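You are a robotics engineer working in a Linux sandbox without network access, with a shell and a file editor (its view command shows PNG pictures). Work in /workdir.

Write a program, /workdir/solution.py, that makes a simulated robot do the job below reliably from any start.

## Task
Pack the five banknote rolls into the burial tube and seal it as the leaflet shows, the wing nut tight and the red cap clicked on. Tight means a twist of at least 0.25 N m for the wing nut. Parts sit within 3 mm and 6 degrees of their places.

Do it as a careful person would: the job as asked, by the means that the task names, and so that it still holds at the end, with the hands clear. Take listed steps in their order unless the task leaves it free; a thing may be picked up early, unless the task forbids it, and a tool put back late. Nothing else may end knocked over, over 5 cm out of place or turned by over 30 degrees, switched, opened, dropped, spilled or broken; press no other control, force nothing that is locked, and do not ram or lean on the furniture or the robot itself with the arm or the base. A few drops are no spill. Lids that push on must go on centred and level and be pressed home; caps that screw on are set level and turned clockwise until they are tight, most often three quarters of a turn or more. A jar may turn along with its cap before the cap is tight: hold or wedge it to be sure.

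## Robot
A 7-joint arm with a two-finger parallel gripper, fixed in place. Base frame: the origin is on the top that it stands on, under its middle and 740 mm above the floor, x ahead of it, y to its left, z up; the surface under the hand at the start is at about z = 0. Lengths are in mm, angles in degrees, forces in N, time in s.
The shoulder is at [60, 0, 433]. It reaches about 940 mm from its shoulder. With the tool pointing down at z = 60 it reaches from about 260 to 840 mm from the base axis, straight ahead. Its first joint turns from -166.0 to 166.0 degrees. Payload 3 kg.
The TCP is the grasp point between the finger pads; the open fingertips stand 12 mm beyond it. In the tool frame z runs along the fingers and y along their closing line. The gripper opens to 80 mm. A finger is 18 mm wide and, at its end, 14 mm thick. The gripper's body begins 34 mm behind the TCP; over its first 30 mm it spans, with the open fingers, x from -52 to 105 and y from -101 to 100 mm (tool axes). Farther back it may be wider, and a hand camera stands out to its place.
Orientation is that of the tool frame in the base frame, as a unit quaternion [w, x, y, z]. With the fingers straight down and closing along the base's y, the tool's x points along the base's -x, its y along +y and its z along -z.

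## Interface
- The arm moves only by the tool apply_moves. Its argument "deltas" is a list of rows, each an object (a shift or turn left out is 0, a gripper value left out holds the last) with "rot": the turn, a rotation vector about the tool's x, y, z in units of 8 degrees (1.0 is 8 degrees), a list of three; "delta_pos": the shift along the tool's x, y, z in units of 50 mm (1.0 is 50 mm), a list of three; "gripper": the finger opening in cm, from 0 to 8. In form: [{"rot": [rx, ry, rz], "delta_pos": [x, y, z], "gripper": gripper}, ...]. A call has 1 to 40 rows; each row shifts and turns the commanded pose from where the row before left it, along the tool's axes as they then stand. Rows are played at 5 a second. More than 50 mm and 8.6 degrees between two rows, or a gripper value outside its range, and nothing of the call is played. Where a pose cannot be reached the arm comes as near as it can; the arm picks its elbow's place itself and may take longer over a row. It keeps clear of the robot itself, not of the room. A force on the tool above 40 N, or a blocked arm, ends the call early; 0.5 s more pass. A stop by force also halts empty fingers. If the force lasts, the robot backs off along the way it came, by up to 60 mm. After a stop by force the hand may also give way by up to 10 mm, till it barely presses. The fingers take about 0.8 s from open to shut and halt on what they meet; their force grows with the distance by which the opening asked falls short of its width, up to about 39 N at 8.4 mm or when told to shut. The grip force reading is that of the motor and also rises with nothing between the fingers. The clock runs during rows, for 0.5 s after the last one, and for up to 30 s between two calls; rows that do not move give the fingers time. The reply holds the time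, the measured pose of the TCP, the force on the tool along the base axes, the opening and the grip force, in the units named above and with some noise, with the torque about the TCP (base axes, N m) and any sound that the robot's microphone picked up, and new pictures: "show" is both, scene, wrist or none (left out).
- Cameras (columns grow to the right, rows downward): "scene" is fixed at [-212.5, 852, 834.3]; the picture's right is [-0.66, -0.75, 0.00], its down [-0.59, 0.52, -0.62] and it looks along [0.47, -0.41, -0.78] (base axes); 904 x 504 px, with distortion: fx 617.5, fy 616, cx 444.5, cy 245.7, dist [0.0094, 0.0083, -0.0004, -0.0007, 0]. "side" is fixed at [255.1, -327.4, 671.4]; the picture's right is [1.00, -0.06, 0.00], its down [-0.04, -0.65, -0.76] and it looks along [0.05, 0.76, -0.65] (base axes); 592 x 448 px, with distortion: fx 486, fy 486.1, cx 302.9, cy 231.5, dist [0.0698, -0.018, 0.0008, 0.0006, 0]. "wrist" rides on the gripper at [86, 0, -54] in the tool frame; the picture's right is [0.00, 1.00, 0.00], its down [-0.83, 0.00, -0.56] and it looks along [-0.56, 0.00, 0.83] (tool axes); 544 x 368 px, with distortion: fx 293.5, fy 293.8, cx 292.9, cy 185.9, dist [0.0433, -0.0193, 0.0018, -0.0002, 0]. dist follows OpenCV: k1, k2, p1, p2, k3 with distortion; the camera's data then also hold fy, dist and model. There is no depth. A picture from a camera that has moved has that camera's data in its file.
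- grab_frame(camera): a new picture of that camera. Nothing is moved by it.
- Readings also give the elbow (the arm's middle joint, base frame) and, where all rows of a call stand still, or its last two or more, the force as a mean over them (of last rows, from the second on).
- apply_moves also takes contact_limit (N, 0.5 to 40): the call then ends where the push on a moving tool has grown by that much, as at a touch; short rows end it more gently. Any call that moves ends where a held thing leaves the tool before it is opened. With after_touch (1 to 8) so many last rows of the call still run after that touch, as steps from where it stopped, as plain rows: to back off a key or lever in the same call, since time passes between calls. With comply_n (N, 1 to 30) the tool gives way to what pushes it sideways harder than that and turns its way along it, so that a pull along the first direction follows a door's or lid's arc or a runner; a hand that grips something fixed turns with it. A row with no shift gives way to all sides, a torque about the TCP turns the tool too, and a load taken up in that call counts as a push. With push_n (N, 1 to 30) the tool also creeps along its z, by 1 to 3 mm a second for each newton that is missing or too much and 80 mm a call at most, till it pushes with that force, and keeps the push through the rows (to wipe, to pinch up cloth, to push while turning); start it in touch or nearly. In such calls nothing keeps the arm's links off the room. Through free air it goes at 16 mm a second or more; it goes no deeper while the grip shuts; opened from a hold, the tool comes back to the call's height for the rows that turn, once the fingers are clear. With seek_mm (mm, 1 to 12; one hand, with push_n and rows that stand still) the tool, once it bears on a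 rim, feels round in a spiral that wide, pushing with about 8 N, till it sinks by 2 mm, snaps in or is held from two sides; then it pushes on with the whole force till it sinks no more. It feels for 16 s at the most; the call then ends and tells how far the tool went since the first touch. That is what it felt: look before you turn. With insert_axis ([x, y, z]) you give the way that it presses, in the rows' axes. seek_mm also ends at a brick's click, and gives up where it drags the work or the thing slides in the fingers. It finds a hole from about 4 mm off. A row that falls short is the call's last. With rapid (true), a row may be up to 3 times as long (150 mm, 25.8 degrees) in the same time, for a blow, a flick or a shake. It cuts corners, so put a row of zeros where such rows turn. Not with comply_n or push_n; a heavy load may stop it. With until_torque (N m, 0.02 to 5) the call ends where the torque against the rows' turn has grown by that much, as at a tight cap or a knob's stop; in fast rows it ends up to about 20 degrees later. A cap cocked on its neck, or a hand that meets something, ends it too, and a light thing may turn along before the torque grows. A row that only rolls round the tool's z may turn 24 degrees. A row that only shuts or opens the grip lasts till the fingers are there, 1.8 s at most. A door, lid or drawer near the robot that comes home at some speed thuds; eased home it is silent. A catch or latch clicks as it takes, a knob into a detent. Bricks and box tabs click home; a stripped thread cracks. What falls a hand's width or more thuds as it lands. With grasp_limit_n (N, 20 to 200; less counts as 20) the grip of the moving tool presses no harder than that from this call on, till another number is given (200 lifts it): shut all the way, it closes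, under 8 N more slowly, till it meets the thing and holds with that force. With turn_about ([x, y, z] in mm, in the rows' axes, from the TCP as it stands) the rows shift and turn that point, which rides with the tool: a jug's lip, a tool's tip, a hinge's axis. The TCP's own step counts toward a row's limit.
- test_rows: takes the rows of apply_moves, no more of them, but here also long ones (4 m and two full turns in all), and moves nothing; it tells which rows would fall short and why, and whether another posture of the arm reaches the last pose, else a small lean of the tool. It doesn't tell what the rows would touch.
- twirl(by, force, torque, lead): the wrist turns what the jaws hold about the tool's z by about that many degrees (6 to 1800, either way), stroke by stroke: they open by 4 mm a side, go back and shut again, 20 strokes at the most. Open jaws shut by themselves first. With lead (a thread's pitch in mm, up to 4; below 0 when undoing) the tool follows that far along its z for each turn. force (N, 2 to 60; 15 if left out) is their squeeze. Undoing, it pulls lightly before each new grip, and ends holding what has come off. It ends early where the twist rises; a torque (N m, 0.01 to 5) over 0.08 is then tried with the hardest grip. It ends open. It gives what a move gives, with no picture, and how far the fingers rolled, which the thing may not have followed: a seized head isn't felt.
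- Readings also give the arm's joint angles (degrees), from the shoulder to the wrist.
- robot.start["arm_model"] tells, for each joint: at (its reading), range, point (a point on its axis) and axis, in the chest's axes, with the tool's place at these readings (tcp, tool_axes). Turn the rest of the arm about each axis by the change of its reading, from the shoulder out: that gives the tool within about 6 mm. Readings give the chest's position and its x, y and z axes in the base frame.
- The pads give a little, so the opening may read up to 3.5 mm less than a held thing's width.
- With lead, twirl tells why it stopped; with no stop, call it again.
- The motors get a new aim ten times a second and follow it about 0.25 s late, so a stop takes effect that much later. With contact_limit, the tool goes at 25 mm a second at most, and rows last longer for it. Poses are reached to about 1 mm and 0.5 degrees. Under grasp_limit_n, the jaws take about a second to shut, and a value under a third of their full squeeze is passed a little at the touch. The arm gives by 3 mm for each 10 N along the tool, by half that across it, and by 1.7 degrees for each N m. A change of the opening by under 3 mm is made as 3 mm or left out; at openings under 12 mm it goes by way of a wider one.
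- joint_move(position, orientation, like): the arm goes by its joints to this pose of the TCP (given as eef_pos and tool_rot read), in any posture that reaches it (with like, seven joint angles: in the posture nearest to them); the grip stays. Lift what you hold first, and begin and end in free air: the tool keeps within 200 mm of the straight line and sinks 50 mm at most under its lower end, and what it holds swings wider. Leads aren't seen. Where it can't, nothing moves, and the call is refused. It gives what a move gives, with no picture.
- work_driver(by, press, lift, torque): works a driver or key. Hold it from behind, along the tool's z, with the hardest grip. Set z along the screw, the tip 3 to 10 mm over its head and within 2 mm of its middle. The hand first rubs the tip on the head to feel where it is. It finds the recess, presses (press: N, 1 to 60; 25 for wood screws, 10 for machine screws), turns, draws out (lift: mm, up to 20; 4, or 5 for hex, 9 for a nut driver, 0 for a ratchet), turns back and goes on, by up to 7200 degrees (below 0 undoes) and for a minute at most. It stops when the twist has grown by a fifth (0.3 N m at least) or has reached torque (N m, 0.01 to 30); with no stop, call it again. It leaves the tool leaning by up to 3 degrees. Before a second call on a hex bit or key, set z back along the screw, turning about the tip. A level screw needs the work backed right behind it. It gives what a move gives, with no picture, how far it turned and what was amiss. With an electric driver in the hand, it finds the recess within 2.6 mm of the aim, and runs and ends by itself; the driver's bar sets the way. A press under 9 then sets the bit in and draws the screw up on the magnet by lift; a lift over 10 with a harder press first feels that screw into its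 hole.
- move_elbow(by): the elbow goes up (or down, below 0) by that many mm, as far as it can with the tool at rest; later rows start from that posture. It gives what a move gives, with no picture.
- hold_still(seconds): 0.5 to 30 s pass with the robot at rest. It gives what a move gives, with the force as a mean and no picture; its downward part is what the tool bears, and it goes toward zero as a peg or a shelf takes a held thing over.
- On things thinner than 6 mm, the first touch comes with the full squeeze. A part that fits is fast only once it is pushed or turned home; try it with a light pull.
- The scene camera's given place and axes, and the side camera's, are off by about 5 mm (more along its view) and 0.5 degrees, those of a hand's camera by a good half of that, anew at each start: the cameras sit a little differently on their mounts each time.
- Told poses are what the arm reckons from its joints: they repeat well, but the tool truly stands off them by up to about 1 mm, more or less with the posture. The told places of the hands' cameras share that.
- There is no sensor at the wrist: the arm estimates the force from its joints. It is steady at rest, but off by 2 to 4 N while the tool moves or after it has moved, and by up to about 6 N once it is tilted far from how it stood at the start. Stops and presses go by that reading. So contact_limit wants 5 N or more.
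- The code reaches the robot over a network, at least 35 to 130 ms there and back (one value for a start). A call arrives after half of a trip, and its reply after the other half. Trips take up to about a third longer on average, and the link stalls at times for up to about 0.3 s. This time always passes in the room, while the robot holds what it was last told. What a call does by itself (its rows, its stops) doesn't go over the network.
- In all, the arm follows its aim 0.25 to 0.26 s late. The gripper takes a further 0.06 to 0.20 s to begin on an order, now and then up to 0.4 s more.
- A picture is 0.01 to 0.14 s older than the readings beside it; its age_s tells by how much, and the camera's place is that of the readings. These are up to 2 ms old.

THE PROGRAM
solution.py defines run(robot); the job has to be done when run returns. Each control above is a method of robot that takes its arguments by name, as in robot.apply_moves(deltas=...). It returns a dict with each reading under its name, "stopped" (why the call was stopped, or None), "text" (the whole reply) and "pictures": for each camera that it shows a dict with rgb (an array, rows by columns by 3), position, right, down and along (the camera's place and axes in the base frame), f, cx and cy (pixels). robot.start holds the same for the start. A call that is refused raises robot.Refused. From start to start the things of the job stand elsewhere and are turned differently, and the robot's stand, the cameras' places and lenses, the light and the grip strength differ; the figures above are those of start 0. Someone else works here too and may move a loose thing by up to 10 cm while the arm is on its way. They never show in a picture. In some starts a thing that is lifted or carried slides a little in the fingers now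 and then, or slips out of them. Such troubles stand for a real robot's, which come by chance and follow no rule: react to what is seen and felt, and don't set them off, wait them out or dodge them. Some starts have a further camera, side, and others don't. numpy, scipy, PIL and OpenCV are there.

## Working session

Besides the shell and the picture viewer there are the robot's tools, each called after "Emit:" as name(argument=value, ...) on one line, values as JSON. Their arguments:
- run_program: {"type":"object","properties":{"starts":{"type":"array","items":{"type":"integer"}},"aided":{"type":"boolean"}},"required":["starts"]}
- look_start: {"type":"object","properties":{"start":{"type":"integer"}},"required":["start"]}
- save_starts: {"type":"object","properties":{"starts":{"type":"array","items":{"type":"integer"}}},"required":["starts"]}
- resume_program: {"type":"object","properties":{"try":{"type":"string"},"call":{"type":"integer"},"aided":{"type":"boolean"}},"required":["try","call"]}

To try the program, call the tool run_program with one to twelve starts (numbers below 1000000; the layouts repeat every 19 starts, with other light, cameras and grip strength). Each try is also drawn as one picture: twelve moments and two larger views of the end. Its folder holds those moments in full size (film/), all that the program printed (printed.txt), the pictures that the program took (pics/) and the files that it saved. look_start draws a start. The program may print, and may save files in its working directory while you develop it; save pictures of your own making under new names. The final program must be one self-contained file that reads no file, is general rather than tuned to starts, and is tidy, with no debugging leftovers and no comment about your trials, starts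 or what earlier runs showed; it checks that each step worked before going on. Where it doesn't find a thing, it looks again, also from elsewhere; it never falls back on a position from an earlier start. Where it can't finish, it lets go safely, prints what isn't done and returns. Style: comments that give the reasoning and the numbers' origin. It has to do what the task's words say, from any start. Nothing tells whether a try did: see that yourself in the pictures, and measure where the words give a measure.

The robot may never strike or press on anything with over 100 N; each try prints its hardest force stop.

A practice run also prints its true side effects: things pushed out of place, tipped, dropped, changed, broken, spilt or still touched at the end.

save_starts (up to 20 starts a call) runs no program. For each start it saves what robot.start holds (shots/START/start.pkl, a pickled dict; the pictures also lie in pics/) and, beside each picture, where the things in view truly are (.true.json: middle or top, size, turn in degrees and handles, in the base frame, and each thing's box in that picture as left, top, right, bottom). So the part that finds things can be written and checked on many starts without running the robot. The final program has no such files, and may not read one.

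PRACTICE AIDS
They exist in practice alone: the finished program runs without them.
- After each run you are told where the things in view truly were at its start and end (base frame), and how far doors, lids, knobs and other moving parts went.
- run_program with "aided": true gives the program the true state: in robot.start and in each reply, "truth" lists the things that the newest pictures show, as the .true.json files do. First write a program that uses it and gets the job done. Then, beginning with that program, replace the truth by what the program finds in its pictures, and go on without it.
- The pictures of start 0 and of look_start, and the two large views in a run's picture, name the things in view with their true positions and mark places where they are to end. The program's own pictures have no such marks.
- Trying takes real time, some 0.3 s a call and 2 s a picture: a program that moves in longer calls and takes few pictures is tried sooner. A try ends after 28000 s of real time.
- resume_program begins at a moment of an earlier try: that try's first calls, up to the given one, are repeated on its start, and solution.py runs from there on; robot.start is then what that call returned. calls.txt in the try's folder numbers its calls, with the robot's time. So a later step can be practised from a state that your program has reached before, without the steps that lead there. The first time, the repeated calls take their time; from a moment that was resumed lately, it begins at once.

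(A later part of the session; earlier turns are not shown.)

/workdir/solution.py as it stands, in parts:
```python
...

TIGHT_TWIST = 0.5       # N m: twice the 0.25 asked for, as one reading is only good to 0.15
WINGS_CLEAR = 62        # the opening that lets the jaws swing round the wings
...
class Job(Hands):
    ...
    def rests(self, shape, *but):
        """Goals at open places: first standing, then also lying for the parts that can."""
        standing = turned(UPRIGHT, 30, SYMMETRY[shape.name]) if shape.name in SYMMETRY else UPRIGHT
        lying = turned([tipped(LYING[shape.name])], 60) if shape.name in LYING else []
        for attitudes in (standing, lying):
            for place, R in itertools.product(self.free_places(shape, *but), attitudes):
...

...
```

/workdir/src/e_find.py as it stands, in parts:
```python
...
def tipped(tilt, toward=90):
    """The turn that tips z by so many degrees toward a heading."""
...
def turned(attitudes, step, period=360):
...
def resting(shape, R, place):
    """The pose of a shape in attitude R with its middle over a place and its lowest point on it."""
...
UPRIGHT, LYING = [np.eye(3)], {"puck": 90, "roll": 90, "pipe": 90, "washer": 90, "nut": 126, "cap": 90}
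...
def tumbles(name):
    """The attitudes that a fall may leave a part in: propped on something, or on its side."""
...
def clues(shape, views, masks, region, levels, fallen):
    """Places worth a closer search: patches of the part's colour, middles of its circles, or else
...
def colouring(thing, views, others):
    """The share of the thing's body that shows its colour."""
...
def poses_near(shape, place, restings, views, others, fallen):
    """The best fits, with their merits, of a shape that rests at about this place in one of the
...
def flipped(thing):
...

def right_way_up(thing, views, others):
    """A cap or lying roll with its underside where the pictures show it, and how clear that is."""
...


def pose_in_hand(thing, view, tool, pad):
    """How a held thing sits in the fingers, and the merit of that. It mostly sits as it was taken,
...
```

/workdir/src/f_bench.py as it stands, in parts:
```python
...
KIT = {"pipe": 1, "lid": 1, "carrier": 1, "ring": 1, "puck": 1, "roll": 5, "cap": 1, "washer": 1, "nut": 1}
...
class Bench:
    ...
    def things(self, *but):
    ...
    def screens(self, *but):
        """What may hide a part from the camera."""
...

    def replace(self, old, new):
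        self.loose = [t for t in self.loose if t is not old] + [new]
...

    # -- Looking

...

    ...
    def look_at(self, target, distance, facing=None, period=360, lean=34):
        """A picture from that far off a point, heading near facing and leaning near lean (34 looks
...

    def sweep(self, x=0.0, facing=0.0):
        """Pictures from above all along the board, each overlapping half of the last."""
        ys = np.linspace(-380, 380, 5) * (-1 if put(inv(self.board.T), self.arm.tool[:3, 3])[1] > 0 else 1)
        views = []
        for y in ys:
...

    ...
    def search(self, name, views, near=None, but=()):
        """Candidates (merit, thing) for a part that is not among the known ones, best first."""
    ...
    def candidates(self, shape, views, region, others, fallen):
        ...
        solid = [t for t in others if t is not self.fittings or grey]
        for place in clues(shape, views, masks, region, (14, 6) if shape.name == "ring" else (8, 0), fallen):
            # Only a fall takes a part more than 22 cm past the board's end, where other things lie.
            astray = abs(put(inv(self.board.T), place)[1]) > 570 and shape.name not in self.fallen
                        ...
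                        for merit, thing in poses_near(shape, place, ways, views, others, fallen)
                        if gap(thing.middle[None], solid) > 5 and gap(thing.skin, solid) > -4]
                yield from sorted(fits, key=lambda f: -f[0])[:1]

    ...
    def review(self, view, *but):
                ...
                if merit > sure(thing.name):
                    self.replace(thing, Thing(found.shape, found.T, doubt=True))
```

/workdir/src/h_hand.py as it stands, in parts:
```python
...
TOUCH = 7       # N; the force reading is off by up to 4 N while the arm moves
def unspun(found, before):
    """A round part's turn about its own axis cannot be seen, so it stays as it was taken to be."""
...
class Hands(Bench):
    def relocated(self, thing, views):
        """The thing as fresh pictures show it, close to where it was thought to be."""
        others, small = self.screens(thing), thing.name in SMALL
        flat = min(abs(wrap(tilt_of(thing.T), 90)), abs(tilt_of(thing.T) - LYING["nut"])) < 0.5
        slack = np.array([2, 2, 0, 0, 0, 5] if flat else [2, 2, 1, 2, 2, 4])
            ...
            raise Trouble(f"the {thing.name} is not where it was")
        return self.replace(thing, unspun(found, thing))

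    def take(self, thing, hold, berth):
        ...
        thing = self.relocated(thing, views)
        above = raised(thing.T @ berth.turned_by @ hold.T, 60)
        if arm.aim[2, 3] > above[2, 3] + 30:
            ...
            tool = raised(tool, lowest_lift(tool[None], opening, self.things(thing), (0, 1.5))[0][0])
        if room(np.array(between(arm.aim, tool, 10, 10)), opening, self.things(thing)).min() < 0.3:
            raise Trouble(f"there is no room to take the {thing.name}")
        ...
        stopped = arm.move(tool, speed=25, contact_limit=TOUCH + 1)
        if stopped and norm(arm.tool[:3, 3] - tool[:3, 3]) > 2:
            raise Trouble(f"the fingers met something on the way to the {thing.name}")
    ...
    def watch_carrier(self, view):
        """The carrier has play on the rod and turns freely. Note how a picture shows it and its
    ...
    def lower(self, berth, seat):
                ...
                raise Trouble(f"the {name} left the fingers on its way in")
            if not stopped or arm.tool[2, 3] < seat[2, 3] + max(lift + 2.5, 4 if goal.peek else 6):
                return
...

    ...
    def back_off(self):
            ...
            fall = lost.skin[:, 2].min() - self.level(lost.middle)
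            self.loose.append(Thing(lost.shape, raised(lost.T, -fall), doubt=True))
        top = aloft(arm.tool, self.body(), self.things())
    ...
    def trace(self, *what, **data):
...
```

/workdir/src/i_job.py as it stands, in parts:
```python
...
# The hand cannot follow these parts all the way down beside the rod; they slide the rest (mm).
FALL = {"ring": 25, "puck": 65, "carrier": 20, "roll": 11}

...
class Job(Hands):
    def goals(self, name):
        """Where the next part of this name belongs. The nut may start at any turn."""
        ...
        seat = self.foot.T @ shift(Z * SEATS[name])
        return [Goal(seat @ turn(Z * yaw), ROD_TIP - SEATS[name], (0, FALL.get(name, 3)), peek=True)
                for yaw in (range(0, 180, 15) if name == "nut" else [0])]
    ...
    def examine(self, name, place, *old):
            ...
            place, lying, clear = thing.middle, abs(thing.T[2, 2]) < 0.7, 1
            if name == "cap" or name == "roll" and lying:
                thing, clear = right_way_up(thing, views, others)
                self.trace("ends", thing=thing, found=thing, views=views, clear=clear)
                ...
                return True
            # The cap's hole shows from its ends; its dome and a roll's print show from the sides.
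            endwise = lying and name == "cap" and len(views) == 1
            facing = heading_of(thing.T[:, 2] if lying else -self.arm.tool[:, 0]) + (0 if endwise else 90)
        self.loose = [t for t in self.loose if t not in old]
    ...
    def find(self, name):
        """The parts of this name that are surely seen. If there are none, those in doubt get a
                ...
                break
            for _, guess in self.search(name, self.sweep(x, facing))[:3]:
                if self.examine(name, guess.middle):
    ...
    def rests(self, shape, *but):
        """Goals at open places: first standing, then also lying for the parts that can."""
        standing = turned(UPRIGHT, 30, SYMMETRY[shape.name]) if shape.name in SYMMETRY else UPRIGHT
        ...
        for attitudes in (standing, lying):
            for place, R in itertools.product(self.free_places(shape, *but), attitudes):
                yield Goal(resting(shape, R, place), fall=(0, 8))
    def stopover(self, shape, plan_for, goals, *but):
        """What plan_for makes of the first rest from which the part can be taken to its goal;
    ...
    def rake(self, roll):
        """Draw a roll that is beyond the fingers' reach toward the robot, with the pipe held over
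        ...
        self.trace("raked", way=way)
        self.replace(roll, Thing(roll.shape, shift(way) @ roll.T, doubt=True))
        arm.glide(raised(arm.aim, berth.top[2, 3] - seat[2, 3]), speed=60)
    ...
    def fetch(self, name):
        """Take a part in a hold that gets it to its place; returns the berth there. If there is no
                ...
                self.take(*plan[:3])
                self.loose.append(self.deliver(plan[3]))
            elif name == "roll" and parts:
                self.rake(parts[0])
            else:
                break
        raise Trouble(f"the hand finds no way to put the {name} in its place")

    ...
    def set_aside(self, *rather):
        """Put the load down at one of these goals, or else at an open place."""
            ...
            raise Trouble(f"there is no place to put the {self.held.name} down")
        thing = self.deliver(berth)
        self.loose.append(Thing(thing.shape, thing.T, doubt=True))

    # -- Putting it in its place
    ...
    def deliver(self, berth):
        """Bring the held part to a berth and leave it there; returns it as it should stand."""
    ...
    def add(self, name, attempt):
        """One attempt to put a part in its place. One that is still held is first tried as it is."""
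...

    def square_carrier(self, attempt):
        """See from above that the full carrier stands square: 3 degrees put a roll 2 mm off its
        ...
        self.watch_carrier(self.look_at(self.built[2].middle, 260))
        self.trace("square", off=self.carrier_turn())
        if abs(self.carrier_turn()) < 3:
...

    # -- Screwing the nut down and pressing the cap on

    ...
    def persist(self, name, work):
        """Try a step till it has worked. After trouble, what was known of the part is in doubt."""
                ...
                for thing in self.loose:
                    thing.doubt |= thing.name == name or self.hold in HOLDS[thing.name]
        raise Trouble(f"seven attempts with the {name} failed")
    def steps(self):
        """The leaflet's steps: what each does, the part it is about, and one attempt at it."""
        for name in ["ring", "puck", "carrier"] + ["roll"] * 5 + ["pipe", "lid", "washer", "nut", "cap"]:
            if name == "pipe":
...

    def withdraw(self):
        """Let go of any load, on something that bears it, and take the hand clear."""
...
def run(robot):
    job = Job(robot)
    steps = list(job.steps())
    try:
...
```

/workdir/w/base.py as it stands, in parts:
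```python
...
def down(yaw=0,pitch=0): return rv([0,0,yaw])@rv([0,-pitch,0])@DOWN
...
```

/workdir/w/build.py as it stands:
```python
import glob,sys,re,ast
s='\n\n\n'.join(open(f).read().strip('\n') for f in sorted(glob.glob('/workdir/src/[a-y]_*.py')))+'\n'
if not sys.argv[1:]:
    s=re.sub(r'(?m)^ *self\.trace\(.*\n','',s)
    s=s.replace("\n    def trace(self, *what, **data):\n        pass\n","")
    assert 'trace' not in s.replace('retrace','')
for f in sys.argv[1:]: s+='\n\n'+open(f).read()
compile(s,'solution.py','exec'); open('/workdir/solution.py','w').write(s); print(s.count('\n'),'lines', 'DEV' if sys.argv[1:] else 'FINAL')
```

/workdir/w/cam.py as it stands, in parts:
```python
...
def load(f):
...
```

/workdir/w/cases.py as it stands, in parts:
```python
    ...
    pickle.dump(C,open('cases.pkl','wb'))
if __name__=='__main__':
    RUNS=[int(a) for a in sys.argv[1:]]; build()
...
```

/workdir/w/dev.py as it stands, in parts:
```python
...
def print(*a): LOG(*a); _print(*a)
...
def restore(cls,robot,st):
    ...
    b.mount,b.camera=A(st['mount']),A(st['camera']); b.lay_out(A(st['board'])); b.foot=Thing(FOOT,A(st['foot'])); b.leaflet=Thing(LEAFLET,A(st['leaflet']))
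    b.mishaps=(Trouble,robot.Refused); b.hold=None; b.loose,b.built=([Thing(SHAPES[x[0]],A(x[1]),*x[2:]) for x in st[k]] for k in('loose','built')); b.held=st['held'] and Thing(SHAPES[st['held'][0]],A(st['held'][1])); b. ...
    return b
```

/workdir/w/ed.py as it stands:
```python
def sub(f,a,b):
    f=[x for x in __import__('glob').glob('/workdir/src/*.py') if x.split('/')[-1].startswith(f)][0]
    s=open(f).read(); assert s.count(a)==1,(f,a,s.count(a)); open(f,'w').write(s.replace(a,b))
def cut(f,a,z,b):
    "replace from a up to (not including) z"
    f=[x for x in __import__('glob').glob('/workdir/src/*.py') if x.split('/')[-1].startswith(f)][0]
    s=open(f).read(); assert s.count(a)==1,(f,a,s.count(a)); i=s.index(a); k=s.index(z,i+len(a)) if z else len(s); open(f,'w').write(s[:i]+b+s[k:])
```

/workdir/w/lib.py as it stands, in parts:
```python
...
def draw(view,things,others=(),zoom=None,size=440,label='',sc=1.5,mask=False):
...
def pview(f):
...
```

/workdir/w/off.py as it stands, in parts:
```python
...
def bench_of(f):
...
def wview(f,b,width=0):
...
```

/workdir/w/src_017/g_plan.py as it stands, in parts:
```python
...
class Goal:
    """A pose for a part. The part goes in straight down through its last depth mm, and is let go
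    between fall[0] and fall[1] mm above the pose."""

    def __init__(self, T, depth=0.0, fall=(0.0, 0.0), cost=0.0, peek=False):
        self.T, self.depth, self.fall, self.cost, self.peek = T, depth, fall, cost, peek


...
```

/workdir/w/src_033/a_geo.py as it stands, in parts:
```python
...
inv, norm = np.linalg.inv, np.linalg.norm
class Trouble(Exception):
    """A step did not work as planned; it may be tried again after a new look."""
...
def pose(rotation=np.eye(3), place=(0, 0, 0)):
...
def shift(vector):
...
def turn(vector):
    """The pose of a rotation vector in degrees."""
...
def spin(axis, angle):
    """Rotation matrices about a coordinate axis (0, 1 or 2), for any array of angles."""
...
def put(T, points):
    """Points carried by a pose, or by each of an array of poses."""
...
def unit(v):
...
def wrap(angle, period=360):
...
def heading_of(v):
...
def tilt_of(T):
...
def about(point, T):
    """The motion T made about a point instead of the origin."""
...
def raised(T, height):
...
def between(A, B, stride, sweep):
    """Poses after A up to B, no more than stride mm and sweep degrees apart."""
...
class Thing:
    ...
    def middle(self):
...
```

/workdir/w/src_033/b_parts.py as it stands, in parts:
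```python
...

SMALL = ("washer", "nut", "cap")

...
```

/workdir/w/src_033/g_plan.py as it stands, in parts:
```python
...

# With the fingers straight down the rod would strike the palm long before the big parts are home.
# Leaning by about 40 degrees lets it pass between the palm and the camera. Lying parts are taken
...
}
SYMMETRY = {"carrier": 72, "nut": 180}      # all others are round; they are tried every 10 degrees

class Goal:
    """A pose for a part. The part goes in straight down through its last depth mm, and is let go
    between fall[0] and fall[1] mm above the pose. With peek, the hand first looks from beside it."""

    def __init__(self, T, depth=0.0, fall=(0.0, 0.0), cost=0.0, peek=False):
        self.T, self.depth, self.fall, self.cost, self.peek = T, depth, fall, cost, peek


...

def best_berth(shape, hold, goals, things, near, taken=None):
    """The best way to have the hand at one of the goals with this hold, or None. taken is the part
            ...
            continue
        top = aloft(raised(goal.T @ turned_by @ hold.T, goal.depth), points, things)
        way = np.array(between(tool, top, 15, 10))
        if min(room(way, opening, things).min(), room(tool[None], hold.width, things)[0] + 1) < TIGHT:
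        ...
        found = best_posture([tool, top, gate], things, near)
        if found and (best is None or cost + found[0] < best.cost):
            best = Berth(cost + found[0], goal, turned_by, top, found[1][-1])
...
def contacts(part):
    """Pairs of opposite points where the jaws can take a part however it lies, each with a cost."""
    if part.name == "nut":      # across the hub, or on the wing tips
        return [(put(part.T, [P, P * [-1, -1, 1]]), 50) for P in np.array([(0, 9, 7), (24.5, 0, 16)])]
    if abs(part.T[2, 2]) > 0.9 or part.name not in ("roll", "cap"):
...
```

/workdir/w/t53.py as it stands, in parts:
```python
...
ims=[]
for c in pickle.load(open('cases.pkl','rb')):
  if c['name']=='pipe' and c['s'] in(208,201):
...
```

View /workdir/w/m.png

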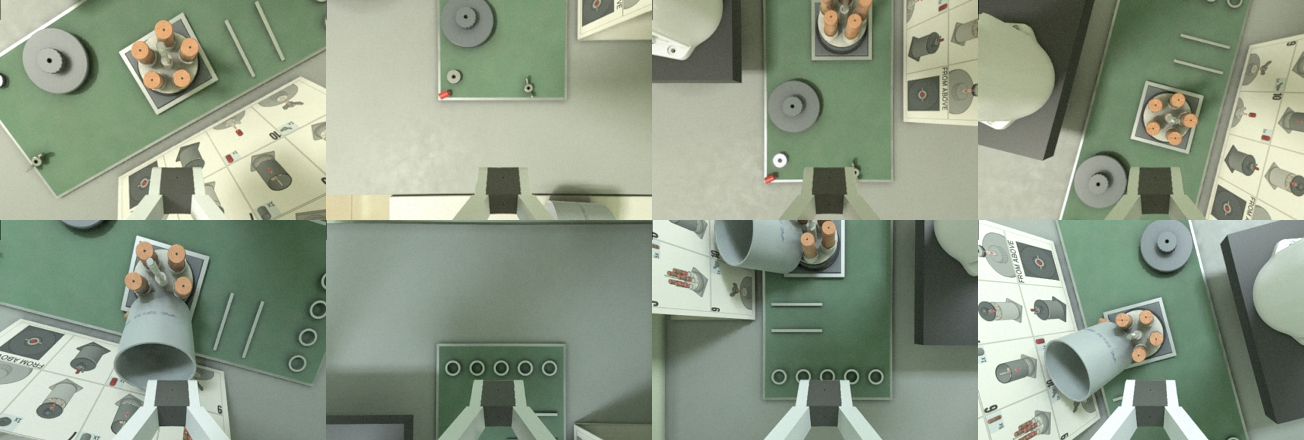

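```bash
cd /workdir/w; cat > e10.py <<'E'
from ed import *
# 1 no gate
sub('g_','''    between fall[0] and fall[1] mm above the pose. With peek, the hand first looks from beside it."""

    def __init__(self, T, depth=0.0, fall=(0.0, 0.0), cost=0.0, peek=False):
        self.T, self.depth, self.fall, self.cost, self.peek = T, depth, fall, cost, peek
''','''    between fall[0] and fall[1] mm above the pose."""

    def __init__(self, T, depth=0.0, fall=(0.0, 0.0), cost=0.0):
        self.T, self.depth, self.fall, self.cost = T, depth, fall, cost
''')
cut('g_','''        top = aloft(raised(goal.T @ turned_by @ hold.T, goal.depth), points, things)
''','''        if found and (best is None''','''        aside = lead_in(taken) if taken else np.eye(4)
        top = aloft(raised(aside @ goal.T @ turned_by @ hold.T, goal.depth), points, things)
        way = np.array(between(aside @ tool, top, 15, 10))
        if min(room(way, opening, things).min(), room(tool[None], hold.width, things)[0] + 1) < TIGHT:
            continue
        if taken and room(way[:4], opening, [taken]).min() < 1 or gap(put(top, points), things + [TRUNK]) <= 12:
            continue
        found = best_posture([tool, aside @ tool, top], things, near)
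''')
sub('g_','''def best_berth(''','''def lead_in(part):
    """The hand comes straight down on a part, except that a finger has to enter a tipped pipe by its
    mouth. Then it comes down with this shift, of a fingertip's length and 10 mm to spare."""
    return shift(part.T[:3, 2] * 26 * (part.name == "pipe" and abs(part.T[2, 2]) < 0.97))


def best_berth(''')
sub('h_','4 if goal.peek else 6','4 if goal.depth and name != "roll" else 6')
sub('i_',', (0, FALL.get(name, 3)), peek=True)',', (0, FALL.get(name, 3)))')
sub('h_','above = raised(thing.T @ berth.turned_by @ hold.T, 60)','above = raised(lead_in(thing) @ thing.T @ berth.turned_by @ hold.T, 60)')
cut('h_','''        if room(np.array(between(arm.aim, tool, 10, 10)), opening''','''        if stopped and norm(''','''        door = lead_in(thing) @ tool
        if room(np.array(between(arm.aim, door, 10, 10)), opening, self.things(thing)).min() < 0.3:
            raise Trouble(f"there is no room to take the {thing.name}")
        arm.glide(raised(door, min(30, arm.aim[2, 3] - door[2, 3])), opening=opening, speed=60)
        stopped = arm.move(door, tool, speed=25, contact_limit=TOUCH + 1)
''')
# 2 lying pipe: either end
sub('i_','''                self.rake(parts[0])
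''','''                self.rake(parts[0])
            elif name == "pipe" and parts and tilt_of(parts[0].T) > 45:     # its two ends are alike
                self.replace(parts[0], flipped(parts[0]))
''')
# 3 washer and puck the wrong way up
cut('e_','def right_way_up(','def pose_in_hand(','''def top_face(thing, view, others):
    """How much the face that the pose puts on top looks like the washer's or the puck's top; 1 is a
    clear sign. The bounds lie halfway between what tops and undersides show."""
    radius, height = thing.shape.high[::2]
    P = put(thing.T, np.kron(np.linspace(0.42, 0.85, 10)[:, None], spin(2, np.arange(0, 360, 4)) @ X) * radius
            + Z * height)
    uv, shade = view.pixels(P), np.log(view.rgb.mean(2) + 4)
    seen, green = view.sees(uv) & ~hidden(P, view.eye, others, 1), view.tints["green"] > 0
    if seen.mean() < 0.3 or unit(view.eye - thing.middle) @ thing.T[:3, 2] < 0.3:
        return 0.0
    if thing.name == "puck":        # its vent holes vary the shade by 5 %, the grain alone by 0.3 %
        return np.log(np.median(np.abs(sample(blur(shade, 0.8) - blur(shade, 2.5), uv[seen]))) / 0.012 + 0.1)
    # The washer's steel is brighter than the board's green, and its rubber 0.6 times as bright. A face
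    # that stands upright gets half the light. The grey table is 1.4 times as bright as the green.
    ground = np.median(shade[green]) if green.mean() > 0.01 else np.median(shade) - np.log(1.4)
    light = 0.5 + 0.5 * max(0, thing.T[2, 2])
    return 4 * (np.median(sample(shade, uv[seen])) - ground - np.log(0.85 * light))


def right_way_up(thing, views, others):
    """A thing whose outline is the same both ways up, with its underside where the pictures show
    it; and how clear that is."""
    sign = {"cap": cap_mouth, "roll": roll_figure}.get(thing.name, top_face)
    lead = sum(sign(thing, view, others) - sign(flipped(thing), view, others) for view in views)
    return thing if lead >= 0 else flipped(thing), abs(lead)


''')
sub('i_','''            if name == "cap" or name == "roll" and lying:
''','''            if name == "cap" or name == "roll" and lying or name in self.fallen & {"washer", "puck"}:
''')
sub('i_','''            # The cap's hole shows from its ends; its dome and a roll's print show from the sides.
            endwise = lying and name == "cap" and len(views) == 1
''','''            # The cap's hole and a disc's faces show from the ends; the cap's dome and a roll's print
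            # show from the sides.
            endwise = lying and name != "roll" and len(views) == 1
''')
cut('g_','''# With the fingers straight down the rod''','''SYMMETRY =''','''def overturning(name, leans):
    """Holds for a disc that lies upside down. Leaning far one way and then far the other, the hand
    stands it on its edge, from where it is taken like any lying part."""
    shape = SHAPES[name]
    return [Hold(about(shape.middle, turn(X * 180)) @ pinch((0, 0, pad_drop(a) + 1.6), a), round(2 * shape.high[0]))
            for a in leans]


# With the fingers straight down the rod would strike the palm long before the big parts are home.
# Leaning by about 40 degrees lets it pass between the palm and the camera. Lying parts are taken
# with the hand leaning one way, so that it leans the other way once they stand.
STEEP = (38, 43, 47)
HOLDS = {
    "ring": [Hold(pinch((0, y, pad_drop(a) + z), a), 6, 16, 10 * (z + 2))
             for a in STEEP + (0, 20, -20) for y in (-55, 55) for z in (-2, 0.8)],
    "puck": [Hold(pinch((2, 0, pad_drop(a) + z), a), 54, cost=4 * z)
             for a in STEEP + (0, 10, 20, 30, -10, -20, -28) for z in (2, 5)]
    + [Hold(pinch((0, 0, 10), a), 54, cost=30) for a in (52, -32, -58)] + overturning("puck", (48, -31)),
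    "carrier": [Hold(pinch((1, 0, 42), a, heading), 16)
                for a in STEEP[:2] + (0,) for heading in range(0, 72, 12)],
    "roll": [Hold(pinch((2 * np.sign(a), 0, 57 if abs(a) < 40 else 52), a), 24, 13, 0.2 * abs(a))
             for a in (12, 24, 34, 44, 62, 0, -28, -43, -52)],
    "pipe": [Hold(pinch((0, y, 104), a), 3, 16) for a in STEEP[:2] + (0, -20, -35) for y in (-53.6, 53.6)],
    "lid": [Hold(pinch((1, 0, pad_drop(a) + 18), a), 43, 12) for a in STEEP[:2] + (0, 20, -20)],
    "washer": [Hold(pinch((0, 0, pad_drop(a) + 1.6), a), 30, cost=0.5 * abs(a))
               for a in (0, 10, -10, 20, -20, 30, -28, 40, 48)]
    + [Hold(pinch((-2, 0, 8), a), 30, cost=30) for a in (-43, -50)] + overturning("washer", (48, -31)),
    "nut": [Hold(pinch((0, 0, pad_drop(0) + 1.6), 0), 18)],
    "cap": [Hold(pinch((6 * np.sign(a), 0, 15), a), 15, cost=0.3 * abs(a)) for a in (-43, -50, -58, 62, 70)]
    + [Hold(pinch((0, 0, 20), 0), 15)],
}
''')
sub('g_','''        return [(put(part.T, [P, P * [-1, -1, 1]]), 50) for P in np.array([(0, 9, 7), (24.5, 0, 16)])]''',
'''        spots = np.array([(0, 9, 7), (24.5, 0, 16), (3.8, 8.2, 7), (-3.8, 8.2, 7)])
        return [(put(part.T, [P, P * [-1, -1, 1]]), cost) for P, cost in zip(spots, (50, 50, 90, 90))]''')
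sub('g_','# across the hub, or on the wing tips','# across the hub, on the wing tips, or 25 degrees askew across the hub')
sub('i_','"carrier": 20, "roll": 11}','"carrier": 20, "roll": 11, "washer": 8}')
cut('i_','''        """Goals at open places: first standing''','''            for place, R in itertools''','''        """Goals at open places: first standing, then also lying for the parts that can. A disc stays
        on its edge if it is let go 11 degrees short of that; it topples from 14 on."""
        standing = turned(UPRIGHT, 30, SYMMETRY[shape.name]) if shape.name in SYMMETRY else UPRIGHT
        tilts = (96, 101) if shape.name in DISCS else [LYING[shape.name]] if shape.name in LYING else []
        for attitudes in [standing] + [turned([tipped(tilt)], 60) for tilt in tilts]:
''')
sub('i_','name in self.fallen & {"washer", "puck"}:','name in DISCS and name in self.fallen:')
sub('b_','SMALL = ("washer", "nut", "cap")','SMALL, DISCS = ("washer", "nut", "cap"), ("washer", "puck")')
sub('i_','''                self.loose.append(self.deliver(plan[3]))
''','''                self.loose.append(Thing(SHAPES[name], self.deliver(plan[3]).T, name in self.fallen))
''')
# expected place as a clue, wider sweep
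sub('f_','''        for place in clues(shape, views, masks, region, (14, 6) if shape.name == "ring" else (8, 0), fallen):
''','''        places = clues(shape, views, masks, region, (14, 6) if shape.name == "ring" else (8, 0), fallen)
        for place in places + [region.T[:3, 3]] * fallen:       # it may lean on a thing that is masked
''')
cut('f_','    def sweep(self','        views = []','''    def sweep(self, x=0.0, facing=0.0, end=380):
        """Pictures from above all along the board, each overlapping half of the last."""
        ys = np.arange(-end, end + 1, 190) * (-1 if put(inv(self.board.T), self.arm.tool[:3, 3])[1] > 0 else 1)
''')
sub('i_','''            for _, guess in self.search(name, self.sweep(x, facing))[:3]:''','''            for _, guess in self.search(name, self.sweep(x, facing, 570 if name in self.fallen else 380))[:3]:''')
E
python3 e10.py; cat > t54.py <<'E'
from off import *
def lean(T): return round(float(np.degrees(np.arctan2(T[2,0],-T[2,2]))))
def chain(b,part,depth=0):
    name=part.name; t=time.time(); goals=b.goals(name); b.loose=[x for x in b.loose if x.name!=name]+[part]
    ch=Choice([part],b.things(),b.arm.q); p=ch.transfer(goals); direct=bool(p)
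    p=p or b.stopover(part.shape,ch.transfer,goals,part)
    if not p: return f'NONE {time.time()-t:.0f}s'
    tool=p[3].goal.T@p[3].turned_by@p[1].T; lift=lowest_lift(tool[None],p[1].width+8,b.things(part),p[3].goal.fall)[0][0]
    s=f"[take {lean(part.T@p[2].turned_by@p[1].T)} c{p[2].cost:.0f} -> {lean(tool)} c{p[3].cost:.0f} tilt {tilt_of(p[3].goal.T):.0f} fall {lift:.0f} {time.time()-t:.0f}s]"
    if direct or depth>2: return s+(' DONE' if direct else ' LOOP')
    R=p[3].goal.T[:3,:3]
    if tilt_of(p[3].goal.T)>45 and name!='nut': R=tipped(90,heading_of(R[:,2]))
    return s+chain(b,Thing(part.shape,resting(part.shape,R,put(p[3].goal.T,part.shape.middle)*[1,1,0]+8*Z)),depth+1)
if __name__=='__main__':
  for c in pickle.load(open('cases.pkl','rb')):
    if (c['s'],c['name']) in ((202,'nut'),(202,'washer'),(204,'washer'),(203,'puck'),(203,'carrier'),(208,'pipe'),(210,'pipe')):
        b=bench_of(c['state']); old=b.loose[-1]; V=[wview(f,b) for f in c['files'][:7]]; b.fallen.add(c['name'])
        p=np.array(c['true']); V=[v for v in V if v.sees(v.pixels(p))][:2]
        F=b.search(c['name'],V,old.middle if norm((old.middle-p)[:2])<100 else p+[20,20,0],[old]); m,t=F[0]; cl=0
        if t.name in DISCS: t,cl=right_way_up(t,V,b.screens(old))
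        print(c['s'],c['n'],c['name'],c['tilt'],put(inv(b.board.T),p).round(),f"m{m:.2f} e{(t.middle-p).round()} t{tilt_of(t.T):.0f} clear {cl:.1f}",chain(b,t),flush=True)
        if t.name=='pipe' and c['tilt']==90: print('   flipped',chain(b,flipped(t)))
E
OMP_NUM_THREADS=1 timeout 570 python3 t54.py
```

```text
202 392 washer 0.0 [ 115. -155.   13.] m0.55 e[-25.  61.  -0.] t180 clear 4.6 [take 48 c40 -> -36 c25 tilt 96 fall 0 1s][take 47 c90 -> -43 c35 tilt 0 fall 6 1s] DONE
202 421 washer 180.0 [ 91. -95.  13.] m0.56 e[-1.  1. -0.] t180 clear 4.4 [take 48 c42 -> -36 c25 tilt 96 fall 0 1s][take 47 c90 -> -43 c35 tilt 0 fall 6 1s] DONE
202 460 nut 0.0 [  75. -348.   19.] m0.44 e[-0.  0. -0.] t0 clear 0.0 [take 30 c25 -> 30 c14 tilt 0 fall 0 9s] DONE
202 477 nut 0.0 [105. -77.  19.] m0.47 e[-0.  0. -0.] t0 clear 0.0 NONE 1s
203 110 carrier 16.0 [79. 74. 45.] m0.60 e[0. 0. 0.] t16 clear 0.0 [take 58 c35 -> 43 c26 tilt 0 fall 17 2s] DONE
204 567 washer 0.0 [ 80. -85.  13.] m0.63 e[-1.  0. -0.] t0 clear 6.5 [take -28 c49 -> -28 c11 tilt 0 fall 1 2s] DONE
208 207 pipe 34.0 [123.  20.  84.] m0.17 e[ 69. 206. -29.] t90 clear 0.0 [take -47 c44 -> 43 c25 tilt 0 fall 0 3s] DONE
210 248 pipe 90.0 [  34. -208.   63.] m0.59 e[-0.  0.  0.] t90 clear 0.0 [take -47 c46 -> 43 c22 tilt 0 fall 0 4s] DONE
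   flipped [take -47 c158 -> 43 c31 tilt 0 fall 0 1s] DONE
```

```bash
cd /workdir/w; cat > t55.py <<'E'
from t54 import *
ims=[]
for c in pickle.load(open('cases.pkl','rb')):
    if (c['s'],c['n']) in ((202,477),(208,207)):
        b=bench_of(c['state']); old=b.loose[-1]; V=[wview(f,b) for f in c['files'][:7]]; b.fallen.add(c['name']); O=b.screens(old)
        p=np.array(c['true']); V=[v for v in V if v.sees(v.pixels(p))][:2]
        if c['name']=='pipe':
            F=poses_near(SHAPES['pipe'],old.middle*[1,1,0],[(R,12) for R in tumbles('pipe')],V[:1],O,True); print([(round(m,2),(x.middle-c['true']).round(),round(tilt_of(x.T)),round(gap(x.skin,O)),round(gap(x.middle[None],O))) for m,x in F]); t=max(F,key=lambda f:f[0])[1]
        else:
            t=b.search('nut',V,old.middle,[old])[0][1]; print('wings',wrap(heading_of(t.T[:,0])-b.heading,180)); TH=b.things(old)
            for a in (-26,-13,0,15,30,40,48):
                tools=np.array([pinch(t.T[:3,3]+Z*(pad_drop(a)+1.6),a,b.heading+h) for h in range(0,360,15)])
                print(a,[h for h,r in zip(range(0,360,15),room(tools,31,TH)) if r>1.5],'body',[h for h,r in zip(range(0,360,15),gap(put(tools,HAND_BODY),TH)) if r>4])
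            H=free_holds(t,TH); print([(lean(t.T@h.T),round(h.width),round(h.cost)) for h in H])
        ims.append(draw(V[0],[t],O,sc=1.2))
mos(ims,'m.png',2,gain=False)
E
OMP_NUM_THREADS=1 timeout 570 python3 t55.py
```

```text
wings 73.09897923558506
-26 [] body []
-13 [] body []
0 [] body []
15 [] body [0]
30 [] body [0]
40 [] body []
48 [] body []
[]
[(np.float64(0.16), array([32., -4., -3.]), 32, -28, 40), (np.float64(0.29), array([18.,  7., -6.]), 21, -6, 40), (np.float64(0.11), array([-49., -10.,  -6.]), 13, -5, 2), (np.float64(0.48), array([-0., -1., -0.]), 34, -5, 40), (np.float64(0.47), array([-0., -1., -0.]), 34, -5, 40), (np.float64(0.07), array([-4., -5., -5.]), 26, -5, 40), (np.float64(0.25), array([  2.,  -9., -11.]), 82, -2, 40), (np.float64(0.25), array([  0.,  -6., -11.]), 93, -1, 40), (np.float64(0.23), array([-46.,  -3., -27.]), 99, -6, 6)]
```

View /workdir/w/m.png

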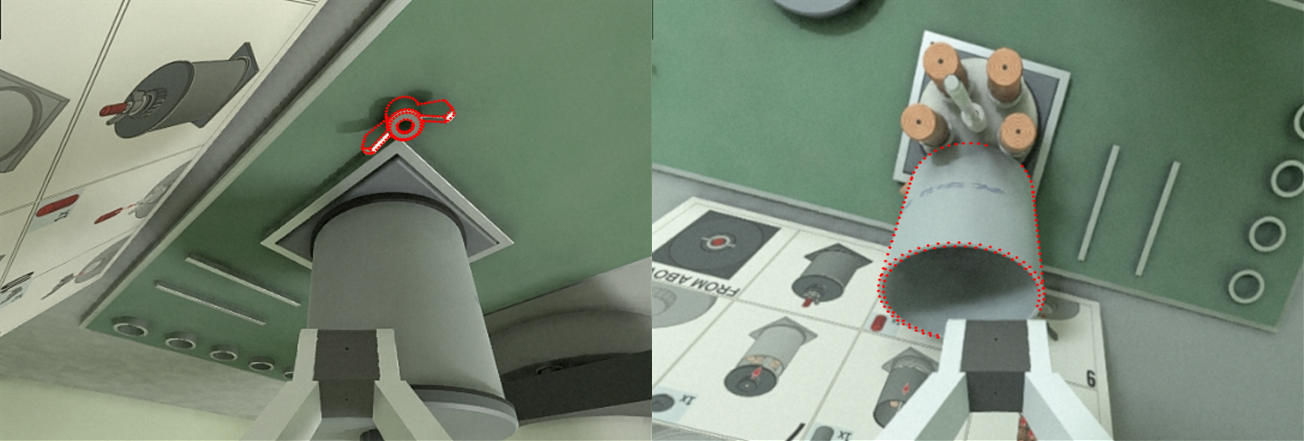

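```bash
cd /workdir/w; cat > e11.py <<'E'
from ed import *
sub('f_','''                        if gap(thing.middle[None], solid) > 5 and gap(thing.skin, solid) > -4]''',
'''                        if gap(thing.middle[None], solid) > 5 and gap(thing.skin, solid) > (-8 if fallen else -4)]''')
sub('h_','''close to where it was thought to be."""
        others, small = self.screens(thing), thing.name in SMALL
''','''close to where it was thought to be. From now till it
        is in the hand it counts as in doubt."""
        others, small, thing.doubt = self.screens(thing), thing.name in SMALL, True
''')
sub('h_','return self.replace(thing, unspun(found, thing))','return self.suspect(thing, unspun(found, thing).T)')
cut('f_','    def replace(self','    # -- Looking','''    def suspect(self, thing, T):
        """Count a thing as loose and in doubt, at this pose."""
        self.loose = [t for t in self.loose if t is not thing] + [Thing(thing.shape, T, doubt=True)]
        return self.loose[-1]

''')
sub('f_','self.replace(thing, Thing(found.shape, found.T, doubt=True))','self.suspect(thing, found.T)')
sub('h_','self.loose.append(Thing(lost.shape, raised(lost.T, -fall), doubt=True))','self.suspect(lost, raised(lost.T, -fall))')
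sub('i_','self.replace(roll, Thing(roll.shape, shift(way) @ roll.T, doubt=True))','self.suspect(roll, shift(way) @ roll.T)')
sub('i_','''                self.replace(parts[0], flipped(parts[0]))
''','''                self.loose[self.loose.index(parts[0])] = flipped(parts[0])
''')
sub('i_','''        thing = self.deliver(berth)
        self.loose.append(Thing(thing.shape, thing.T, doubt=True))
''','''        thing = self.deliver(berth)
        self.suspect(thing, thing.T)
''')
sub('i_','thing.doubt |= thing.name == name or self.hold in HOLDS[thing.name]','thing.doubt |= thing.name == name')
cut('i_','    def square_carrier','''        self.trace("square"''','''    def check_carrier(self, attempt):
        """See from above that the carrier is full and stands square: 3 degrees put a roll 2 mm off
        its place. If it doesn't, the last roll is put in once more, which cranks it."""
        while len(self.built[3:]) < KIT["roll"]:
            if not self.add("roll", attempt):
                return False
        view = self.look_at(self.built[2].middle, 260)
        self.watch_carrier(view)
        for roll in self.built[3:]:
            if colouring(roll, [view], self.screens(roll)) < 0.3:
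                self.built.remove(roll)
                self.fallen.add("roll")
                self.suspect(roll, roll.T)
                return False
''')
sub('i_','''    # -- Screwing the nut down''','''    def add_pipe(self, attempt):
        """A pipe that fell may have turned the carrier or knocked a roll out. Then it is taken clear
        of them, and they are checked again first."""
        if "pipe" in self.fallen and not (self.held and self.held.name == "pipe") and self.find("pipe"):
            if gap(self.find("pipe")[0].skin, self.built[2:]) < 30 and not self.held:
                self.fetch("pipe")
                self.set_aside()
            if not self.check_carrier(attempt - 1):
                return False
        return self.add("pipe", attempt)

    # -- Screwing the nut down''')
cut('i_','''        for name in ["ring", "puck", "carrier"] + ["roll"] * 5''','''    def withdraw''','''        def adding(*names):
            return [(f"put the {name} on", name, partial(self.add, name)) for name in names]

        return [*adding("ring", "puck", "carrier", *["roll"] * KIT["roll"]),
                ("check the carrier", "roll", self.check_carrier),
                ("put the pipe on", "pipe", self.add_pipe),
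                *adding("lid", "washer", "nut"),
                ("tighten the nut", "nut", self.tighten),
                *adding("cap"),
                ("click the cap home", "cap", self.click_cap)]

''')
sub('i_','steps = list(job.steps())','steps = job.steps()')
E
python3 e11.py; grep -n "replace(" ../src/*.py; cat > t56.py <<'E'
from lib import *
import re
out=[]
for f in sorted(glob.glob('/workdir/runs/0[23]*/log.txt')):
    for l in open(f):
        m=re.match(r'#(\d+) \S+ square',l)
        if m and os.path.exists(g:=f[:-7]+f'p{int(m.group(1)):03d}_cups.pkl'):
            v=pview(g); c=Thing(SHAPES['carrier'],v.d['found']); R=[Thing(SHAPES['roll'],c.T@shift(k+Z*4)) for k in CUPS]; foot=Thing(FOOT,c.T@shift(-Z*38))
            out.append(min(colouring(r,[v],[c,foot,STAND]+[x for x in R if x is not r]) for r in R))
print(np.sort(out))
E
python3 t56.py
```

```text
[0.99 0.99 0.99 0.99 0.99 0.99 0.99 0.99 0.99 0.99 0.99 0.99 0.99 0.99 0.99 0.99 0.99 0.99 0.99 0.99 0.99 0.99 0.99 0.99 0.99 0.99 0.99 0.99 0.99 0.99 0.99 0.99 0.99]
```

```bash
cd /workdir/w; cat > e12.py <<'E'
from ed import *
cut('i_','''        """Goals at open places: first standing''','''            for place, R in itertools''','''        """Goals at open places: first standing, then also lying for the parts that can."""
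        standing = turned(UPRIGHT, 30, SYMMETRY[shape.name]) if shape.name in SYMMETRY else UPRIGHT
        for attitudes in [standing] + [turned([tipped(tilt)], 60) for tilt in LAID.get(shape.name, ())]:
''')
sub('i_','''TIGHT_TWIST = ''','''# The tilts at which parts may be laid down. A disc that is let go up to 11 degrees short of standing
# on its edge rights itself; from 14 degrees on it would topple.
LAID = {"roll": [90], "cap": [90], "nut": [LYING["nut"]], "washer": [96, 101], "puck": [96, 101]}

TIGHT_TWIST = ''')
E
python3 e12.py; cat emb.py r1.py; python3 - <<'E'
import pickle
for c in pickle.load(open('cases.pkl','rb')):
    if (c['s'],c['name']) in ((204,'washer'),(203,'carrier'),(208,'pipe'),(210,'pipe'),(201,'pipe'),(206,'roll'),(202,'washer')): print(c['s'],c['n'],c['name'],c['state'])
E
ls ../runs/034_start203/state*; cd ..; python3 w/build.py w/dev.py && OMP_NUM_THREADS=1 timeout 500 python3 w/mock.py 3 w/dev.py | tail; cp w/final_033.py solution.py
```

```text
import sys,pickle,numpy as np
st=pickle.load(open(f'/workdir/runs/{sys.argv[1]}/state{int(sys.argv[2]):03d}.pkl','rb'))
def c(x): return x.tolist() if isinstance(x,np.ndarray) else [c(y) for y in x] if isinstance(x,(list,tuple)) else x
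open('/workdir/w/state.py','w').write('ST='+repr({k:c(v) for k,v in st.items()})+'\n')
def run(robot):
    b=restore(Job,robot,ST); b.arm.aim=b.arm.tool; b.robot.n=CALL
    steps=list(b.steps()); k=len(b.built); k+=(k>8)+(k>12)
    for t in b.loose: t.doubt|=t.name==steps[k][1]
    try:
        for step in steps[k:k+COUNT]: b.persist(*step[1:])
    except Trouble as e: print('STOP',e)
    b.withdraw()
201 214 pipe /workdir/runs/034_start201/state216.pkl
202 392 washer /workdir/runs/034_start202/state394.pkl
202 421 washer /workdir/runs/034_start202/state423.pkl
203 110 carrier /workdir/runs/034_start203/state112.pkl
204 567 washer /workdir/runs/034_start204/state569.pkl
206 241 roll /workdir/runs/034_start206/state243.pkl
208 207 pipe /workdir/runs/034_start208/state209.pkl
210 248 pipe /workdir/runs/034_start210/state250.pkl
../runs/034_start203/state029.pkl
../runs/034_start203/state050.pkl
../runs/034_start203/state064.pkl
../runs/034_start203/state099.pkl
../runs/034_start203/state112.pkl
../runs/034_start203/state171.pkl
../runs/034_start203/state289.pkl
2397 lines DEV
The nut is not yet as it should be.
The nut is not yet as it should be.
The nut is not yet as it should be.
The nut is not yet as it should be.
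The nut is not yet as it should be.
The nut is not yet as it should be.
The nut is not yet as it should be.
Stopped: seven attempts with the nut failed. Not done: tighten the nut, put the cap on, click the cap home.
  !! call 983 gap -1.3
end 983 calls 186 s [('ring', 0.0, 0.0, 10.0), ('puck', 0.0, 0.0, 24.0), ('carrier', 0.0, 0.0, 38.0), ('roll', 35.0, 0.0, 42.0), ('roll', -28.0, -21.0, 42.0), ('roll', -28.0, 21.0, 42.0), ('roll', 11.0, -33.0, 42.0), ('roll', 11.0, 34.0, 42.0), ('pipe', 0.0, 0.0, 16.0), ('lid', 0.0, 0.0, 116.0), ('washer', 0.0, 0.0, 148.0), ('nut', 0.0, 0.0, 164.0), ('cap', 87.0, -332.0, 7.0)]
```

```bash
cd /workdir/w; cat > emb2.py <<'E'
import sys,pickle,numpy as np
def c(x): return x.tolist() if isinstance(x,(np.ndarray,np.generic)) else [c(y) for y in x] if isinstance(x,(list,tuple)) else x
L=[]
for a in sys.argv[1:]:
    r,s,n=map(int,a.split(':')); st=pickle.load(open(f'/workdir/runs/{r:03d}_start{s}/state{n:03d}.pkl','rb')); L.append({k:c(v) for k,v in st.items()})
open('/workdir/w/state.py','w').write('STS='+repr(L)+'\n')
E
cat > r2.py <<'E'
def run(robot):
    st=min(STS,key=lambda s:norm(np.array(s['aim'])[:3,3]-robot.start['eef_pos']))
    b=restore(Job,robot,st); b.arm.aim=b.arm.tool; b.fallen={b.loose[-1].name}
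    steps=b.steps(); k=len(b.built); k+=(k>=8)+(k>12)
    try:
        for step in steps[k:k+1]: b.persist(*step[1:])
    except Trouble as e: print('STOP',e)
    b.withdraw()
E
sed -i 's/b.hold=None; b.loose/b.hold=None; b.fallen=set(); b.loose/' dev.py
grep -n "DROP puck" ../runs/034_start203/log.txt; python3 emb2.py 34:201:216 34:202:423 34:203:112 34:203:64 34:204:569 34:206:243 34:208:209 34:210:250; cd ..; python3 w/build.py w/dev.py w/state.py w/r2.py
```

```text
31:DROP puck in travel 0.31 #62 at [ 354. -218.  306.]
2410 lines DEV
```

Emit:
resume_program(try="034_start203", call=64, aided=true)

```text
start 203: the program ran to its end; ended at 293 s after 68 calls; force stops 0; side effects: none; picture: runs/035_start203/film.png
truly, at the start (base frame, mm): seal ring middle [388.0, -40.0, 17.0], turned -90.0 degrees; drying puck middle [218.0, -130.0, 15.0], turned -90.0 degrees; roll carrier middle [240.0, -30.0, 32.0], turned -90.0 degrees; orange banknote roll middle [428.0, 95.0, 41.0], turned -90.0 degrees; orange banknote roll middle [398.0, 139.0, 41.0], turned -93.0 degrees; orange banknote roll middle [356.0, 196.0, 12.0], turned 179.0 degrees; orange banknote roll middle [307.0, 130.0, 41.0], turned 85.0 degrees; orange banknote roll middle [525.0, 63.0, 12.0], turned -80.0 degrees; drain pipe middle [388.0, -360.0, 63.0], turned -90.0 degrees; tube lid middle [240.0, -375.0, 24.0], turned -90.0 degrees; sealing washer middle [375.0, -539.0, 13.0], turned -90.0 degrees; wing nut middle [294.0, -528.0, 19.0], turned 148.0 degrees; rod cap middle [265.0, -595.0, 8.0], turned -52.0 degrees; tube foot middle [348.0, -200.0, 101.0], turned -90.0 degrees; green parts board middle [318.0, -200.0, 8.0], turned -90.0 degrees; burial tube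 leaflet middle [583.0, -200.0, 133.0], turned -90.0 degrees
truly, at the end (base frame, mm): seal ring middle [348.0, -200.0, 21.0], turned 139.0 degrees; drying puck middle [347.0, -201.0, 39.0], turned 137.0 degrees; roll carrier middle [240.0, -30.0, 32.0], turned -90.0 degrees; orange banknote roll middle [428.0, 95.0, 41.0], turned -90.0 degrees; orange banknote roll middle [398.0, 139.0, 41.0], turned -93.0 degrees; orange banknote roll middle [356.0, 196.0, 12.0], turned 179.0 degrees; orange banknote roll middle [307.0, 130.0, 41.0], turned 85.0 degrees; orange banknote roll middle [525.0, 63.0, 12.0], turned -80.0 degrees; drain pipe middle [388.0, -360.0, 63.0], turned -90.0 degrees; tube lid middle [240.0, -375.0, 24.0], turned -90.0 degrees; sealing washer middle [375.0, -539.0, 13.0], turned -90.0 degrees; wing nut middle [294.0, -528.0, 19.0], turned 148.0 degrees; rod cap middle [265.0, -595.0, 8.0], turned -52.0 degrees; tube foot middle [347.0, -200.0, 101.0], turned -90.0 degrees; burial tube leaflet middle [583.0, -200.0, 133.0], turned -90.0 degrees; green parts board middle [318.0, -200.0, 8.0], turned -90.0 degrees
```

Emit:
resume_program(try="034_start203", call=112, aided=true)

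```text
start 203: the program ran to its end; ended at 297 s after 23 calls; force stops 0; side effects: none; picture: runs/036_start203/film.png
truly, at the start (base frame, mm): seal ring middle [388.0, -40.0, 17.0], turned -90.0 degrees; drying puck middle [218.0, -130.0, 15.0], turned -90.0 degrees; roll carrier middle [240.0, -30.0, 32.0], turned -90.0 degrees; orange banknote roll middle [428.0, 95.0, 41.0], turned -90.0 degrees; orange banknote roll middle [398.0, 139.0, 41.0], turned -93.0 degrees; orange banknote roll middle [356.0, 196.0, 12.0], turned 179.0 degrees; orange banknote roll middle [307.0, 130.0, 41.0], turned 85.0 degrees; orange banknote roll middle [525.0, 63.0, 12.0], turned -80.0 degrees; drain pipe middle [388.0, -360.0, 63.0], turned -90.0 degrees; tube lid middle [240.0, -375.0, 24.0], turned -90.0 degrees; sealing washer middle [375.0, -539.0, 13.0], turned -90.0 degrees; wing nut middle [294.0, -528.0, 19.0], turned 148.0 degrees; rod cap middle [265.0, -595.0, 8.0], turned -52.0 degrees; tube foot middle [348.0, -200.0, 101.0], turned -90.0 degrees; green parts board middle [318.0, -200.0, 8.0], turned -90.0 degrees; burial tube leaflet middle [583.0, -200.0, 133.0], turned -90.0 degrees
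truly, at the end (base frame, mm): seal ring middle [348.0, -199.0, 21.0], turned 139.0 degrees; drying puck middle [348.0, -201.0, 39.0], turned -145.0 degrees; roll carrier middle [347.0, -200.0, 70.0], turned -161.0 degrees; orange banknote roll middle [428.0, 95.0, 41.0], turned -90.0 degrees; orange banknote roll middle [398.0, 139.0, 41.0], turned -93.0 degrees; orange banknote roll middle [356.0, 196.0, 12.0], turned 179.0 degrees; orange banknote roll middle [307.0, 130.0, 41.0], turned 85.0 degrees; orange banknote roll middle [525.0, 63.0, 12.0], turned -80.0 degrees; drain pipe middle [388.0, -360.0, 63.0], turned -90.0 degrees; tube lid middle [240.0, -375.0, 24.0], turned -90.0 degrees; sealing washer middle [375.0, -539.0, 13.0], turned -90.0 degrees; wing nut middle [294.0, -528.0, 19.0], turned 148.0 degrees; rod cap middle [265.0, -595.0, 8.0], turned -52.0 degrees; tube foot middle [348.0, -200.0, 101.0], turned -90.0 degrees; green parts board middle [318.0, -200.0, 8.0], turned -90.0 degrees; burial tube leaflet middle [583.0, -200.0, 133.0], turned -90.0 degrees
```

Emit:
resume_program(try="034_start210", call=250, aided=true)

```text
start 210: the program ran to its end; ended at 793 s after 93 calls; force stops 0; side effects: none; picture: runs/037_start210/film.png
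truly, at the start (base frame, mm): seal ring middle [352.0, -197.0, 17.0], turned -135.0 degrees; drying puck middle [168.0, -153.0, 15.0], turned 51.0 degrees; roll carrier middle [255.0, -85.0, 32.0], turned -135.0 degrees; orange banknote roll middle [493.0, -231.0, 12.0], turned -140.0 degrees; orange banknote roll middle [437.0, -91.0, 41.0], turned -135.0 degrees; orange banknote roll middle [568.0, -177.0, 12.0], turned -133.0 degrees; orange banknote roll middle [255.0, 81.0, 12.0], turned -131.0 degrees; orange banknote roll middle [420.0, -16.0, 41.0], turned 52.0 degrees; drain pipe middle [96.0, -444.0, 63.0], turned -43.0 degrees; tube lid middle [11.0, -329.0, 24.0], turned -135.0 degrees; sealing washer middle [69.0, -563.0, 13.0], turned 126.0 degrees; wing nut middle [-23.0, -498.0, 19.0], turned 91.0 degrees; rod cap middle [-58.0, -566.0, 8.0], turned 1.0 degrees; burial tube leaflet middle [377.0, -447.0, 133.0], turned -135.0 degrees; tube foot middle [211.0, -281.0, 101.0], turned -135.0 degrees; green parts board middle [189.0, -260.0, 8.0], turned -135.0 degrees
truly, at the end (base frame, mm): seal ring middle [210.0, -282.0, 21.0], turned 141.0 degrees; drying puck middle [210.0, -282.0, 39.0], turned -3.0 degrees; roll carrier middle [210.0, -282.0, 70.0], turned -138.0 degrees; orange banknote roll middle [192.0, -312.0, 83.0], turned -69.0 degrees; orange banknote roll middle [206.0, -247.0, 83.0], turned -63.0 degrees; orange banknote roll middle [242.0, -267.0, 83.0], turned 137.0 degrees; orange banknote roll middle [233.0, -307.0, 83.0], turned 115.0 degrees; orange banknote roll middle [175.0, -274.0, 83.0], turned -85.0 degrees; drain pipe middle [210.0, -281.0, 79.0], turned 22.0 degrees; tube lid middle [11.0, -329.0, 24.0], turned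 -135.0 degrees; sealing washer middle [69.0, -563.0, 13.0], turned 126.0 degrees; wing nut middle [-35.0, -501.0, 19.0], turned 115.0 degrees; rod cap middle [-58.0, -566.0, 8.0], turned 1.0 degrees; tube foot middle [210.0, -281.0, 101.0], turned -135.0 degrees; green parts board middle [189.0, -260.0, 8.0], turned -135.0 degrees; burial tube leaflet middle [379.0, -450.0, 133.0], turned -134.0 degrees
The pipe is not yet as it should be.
```

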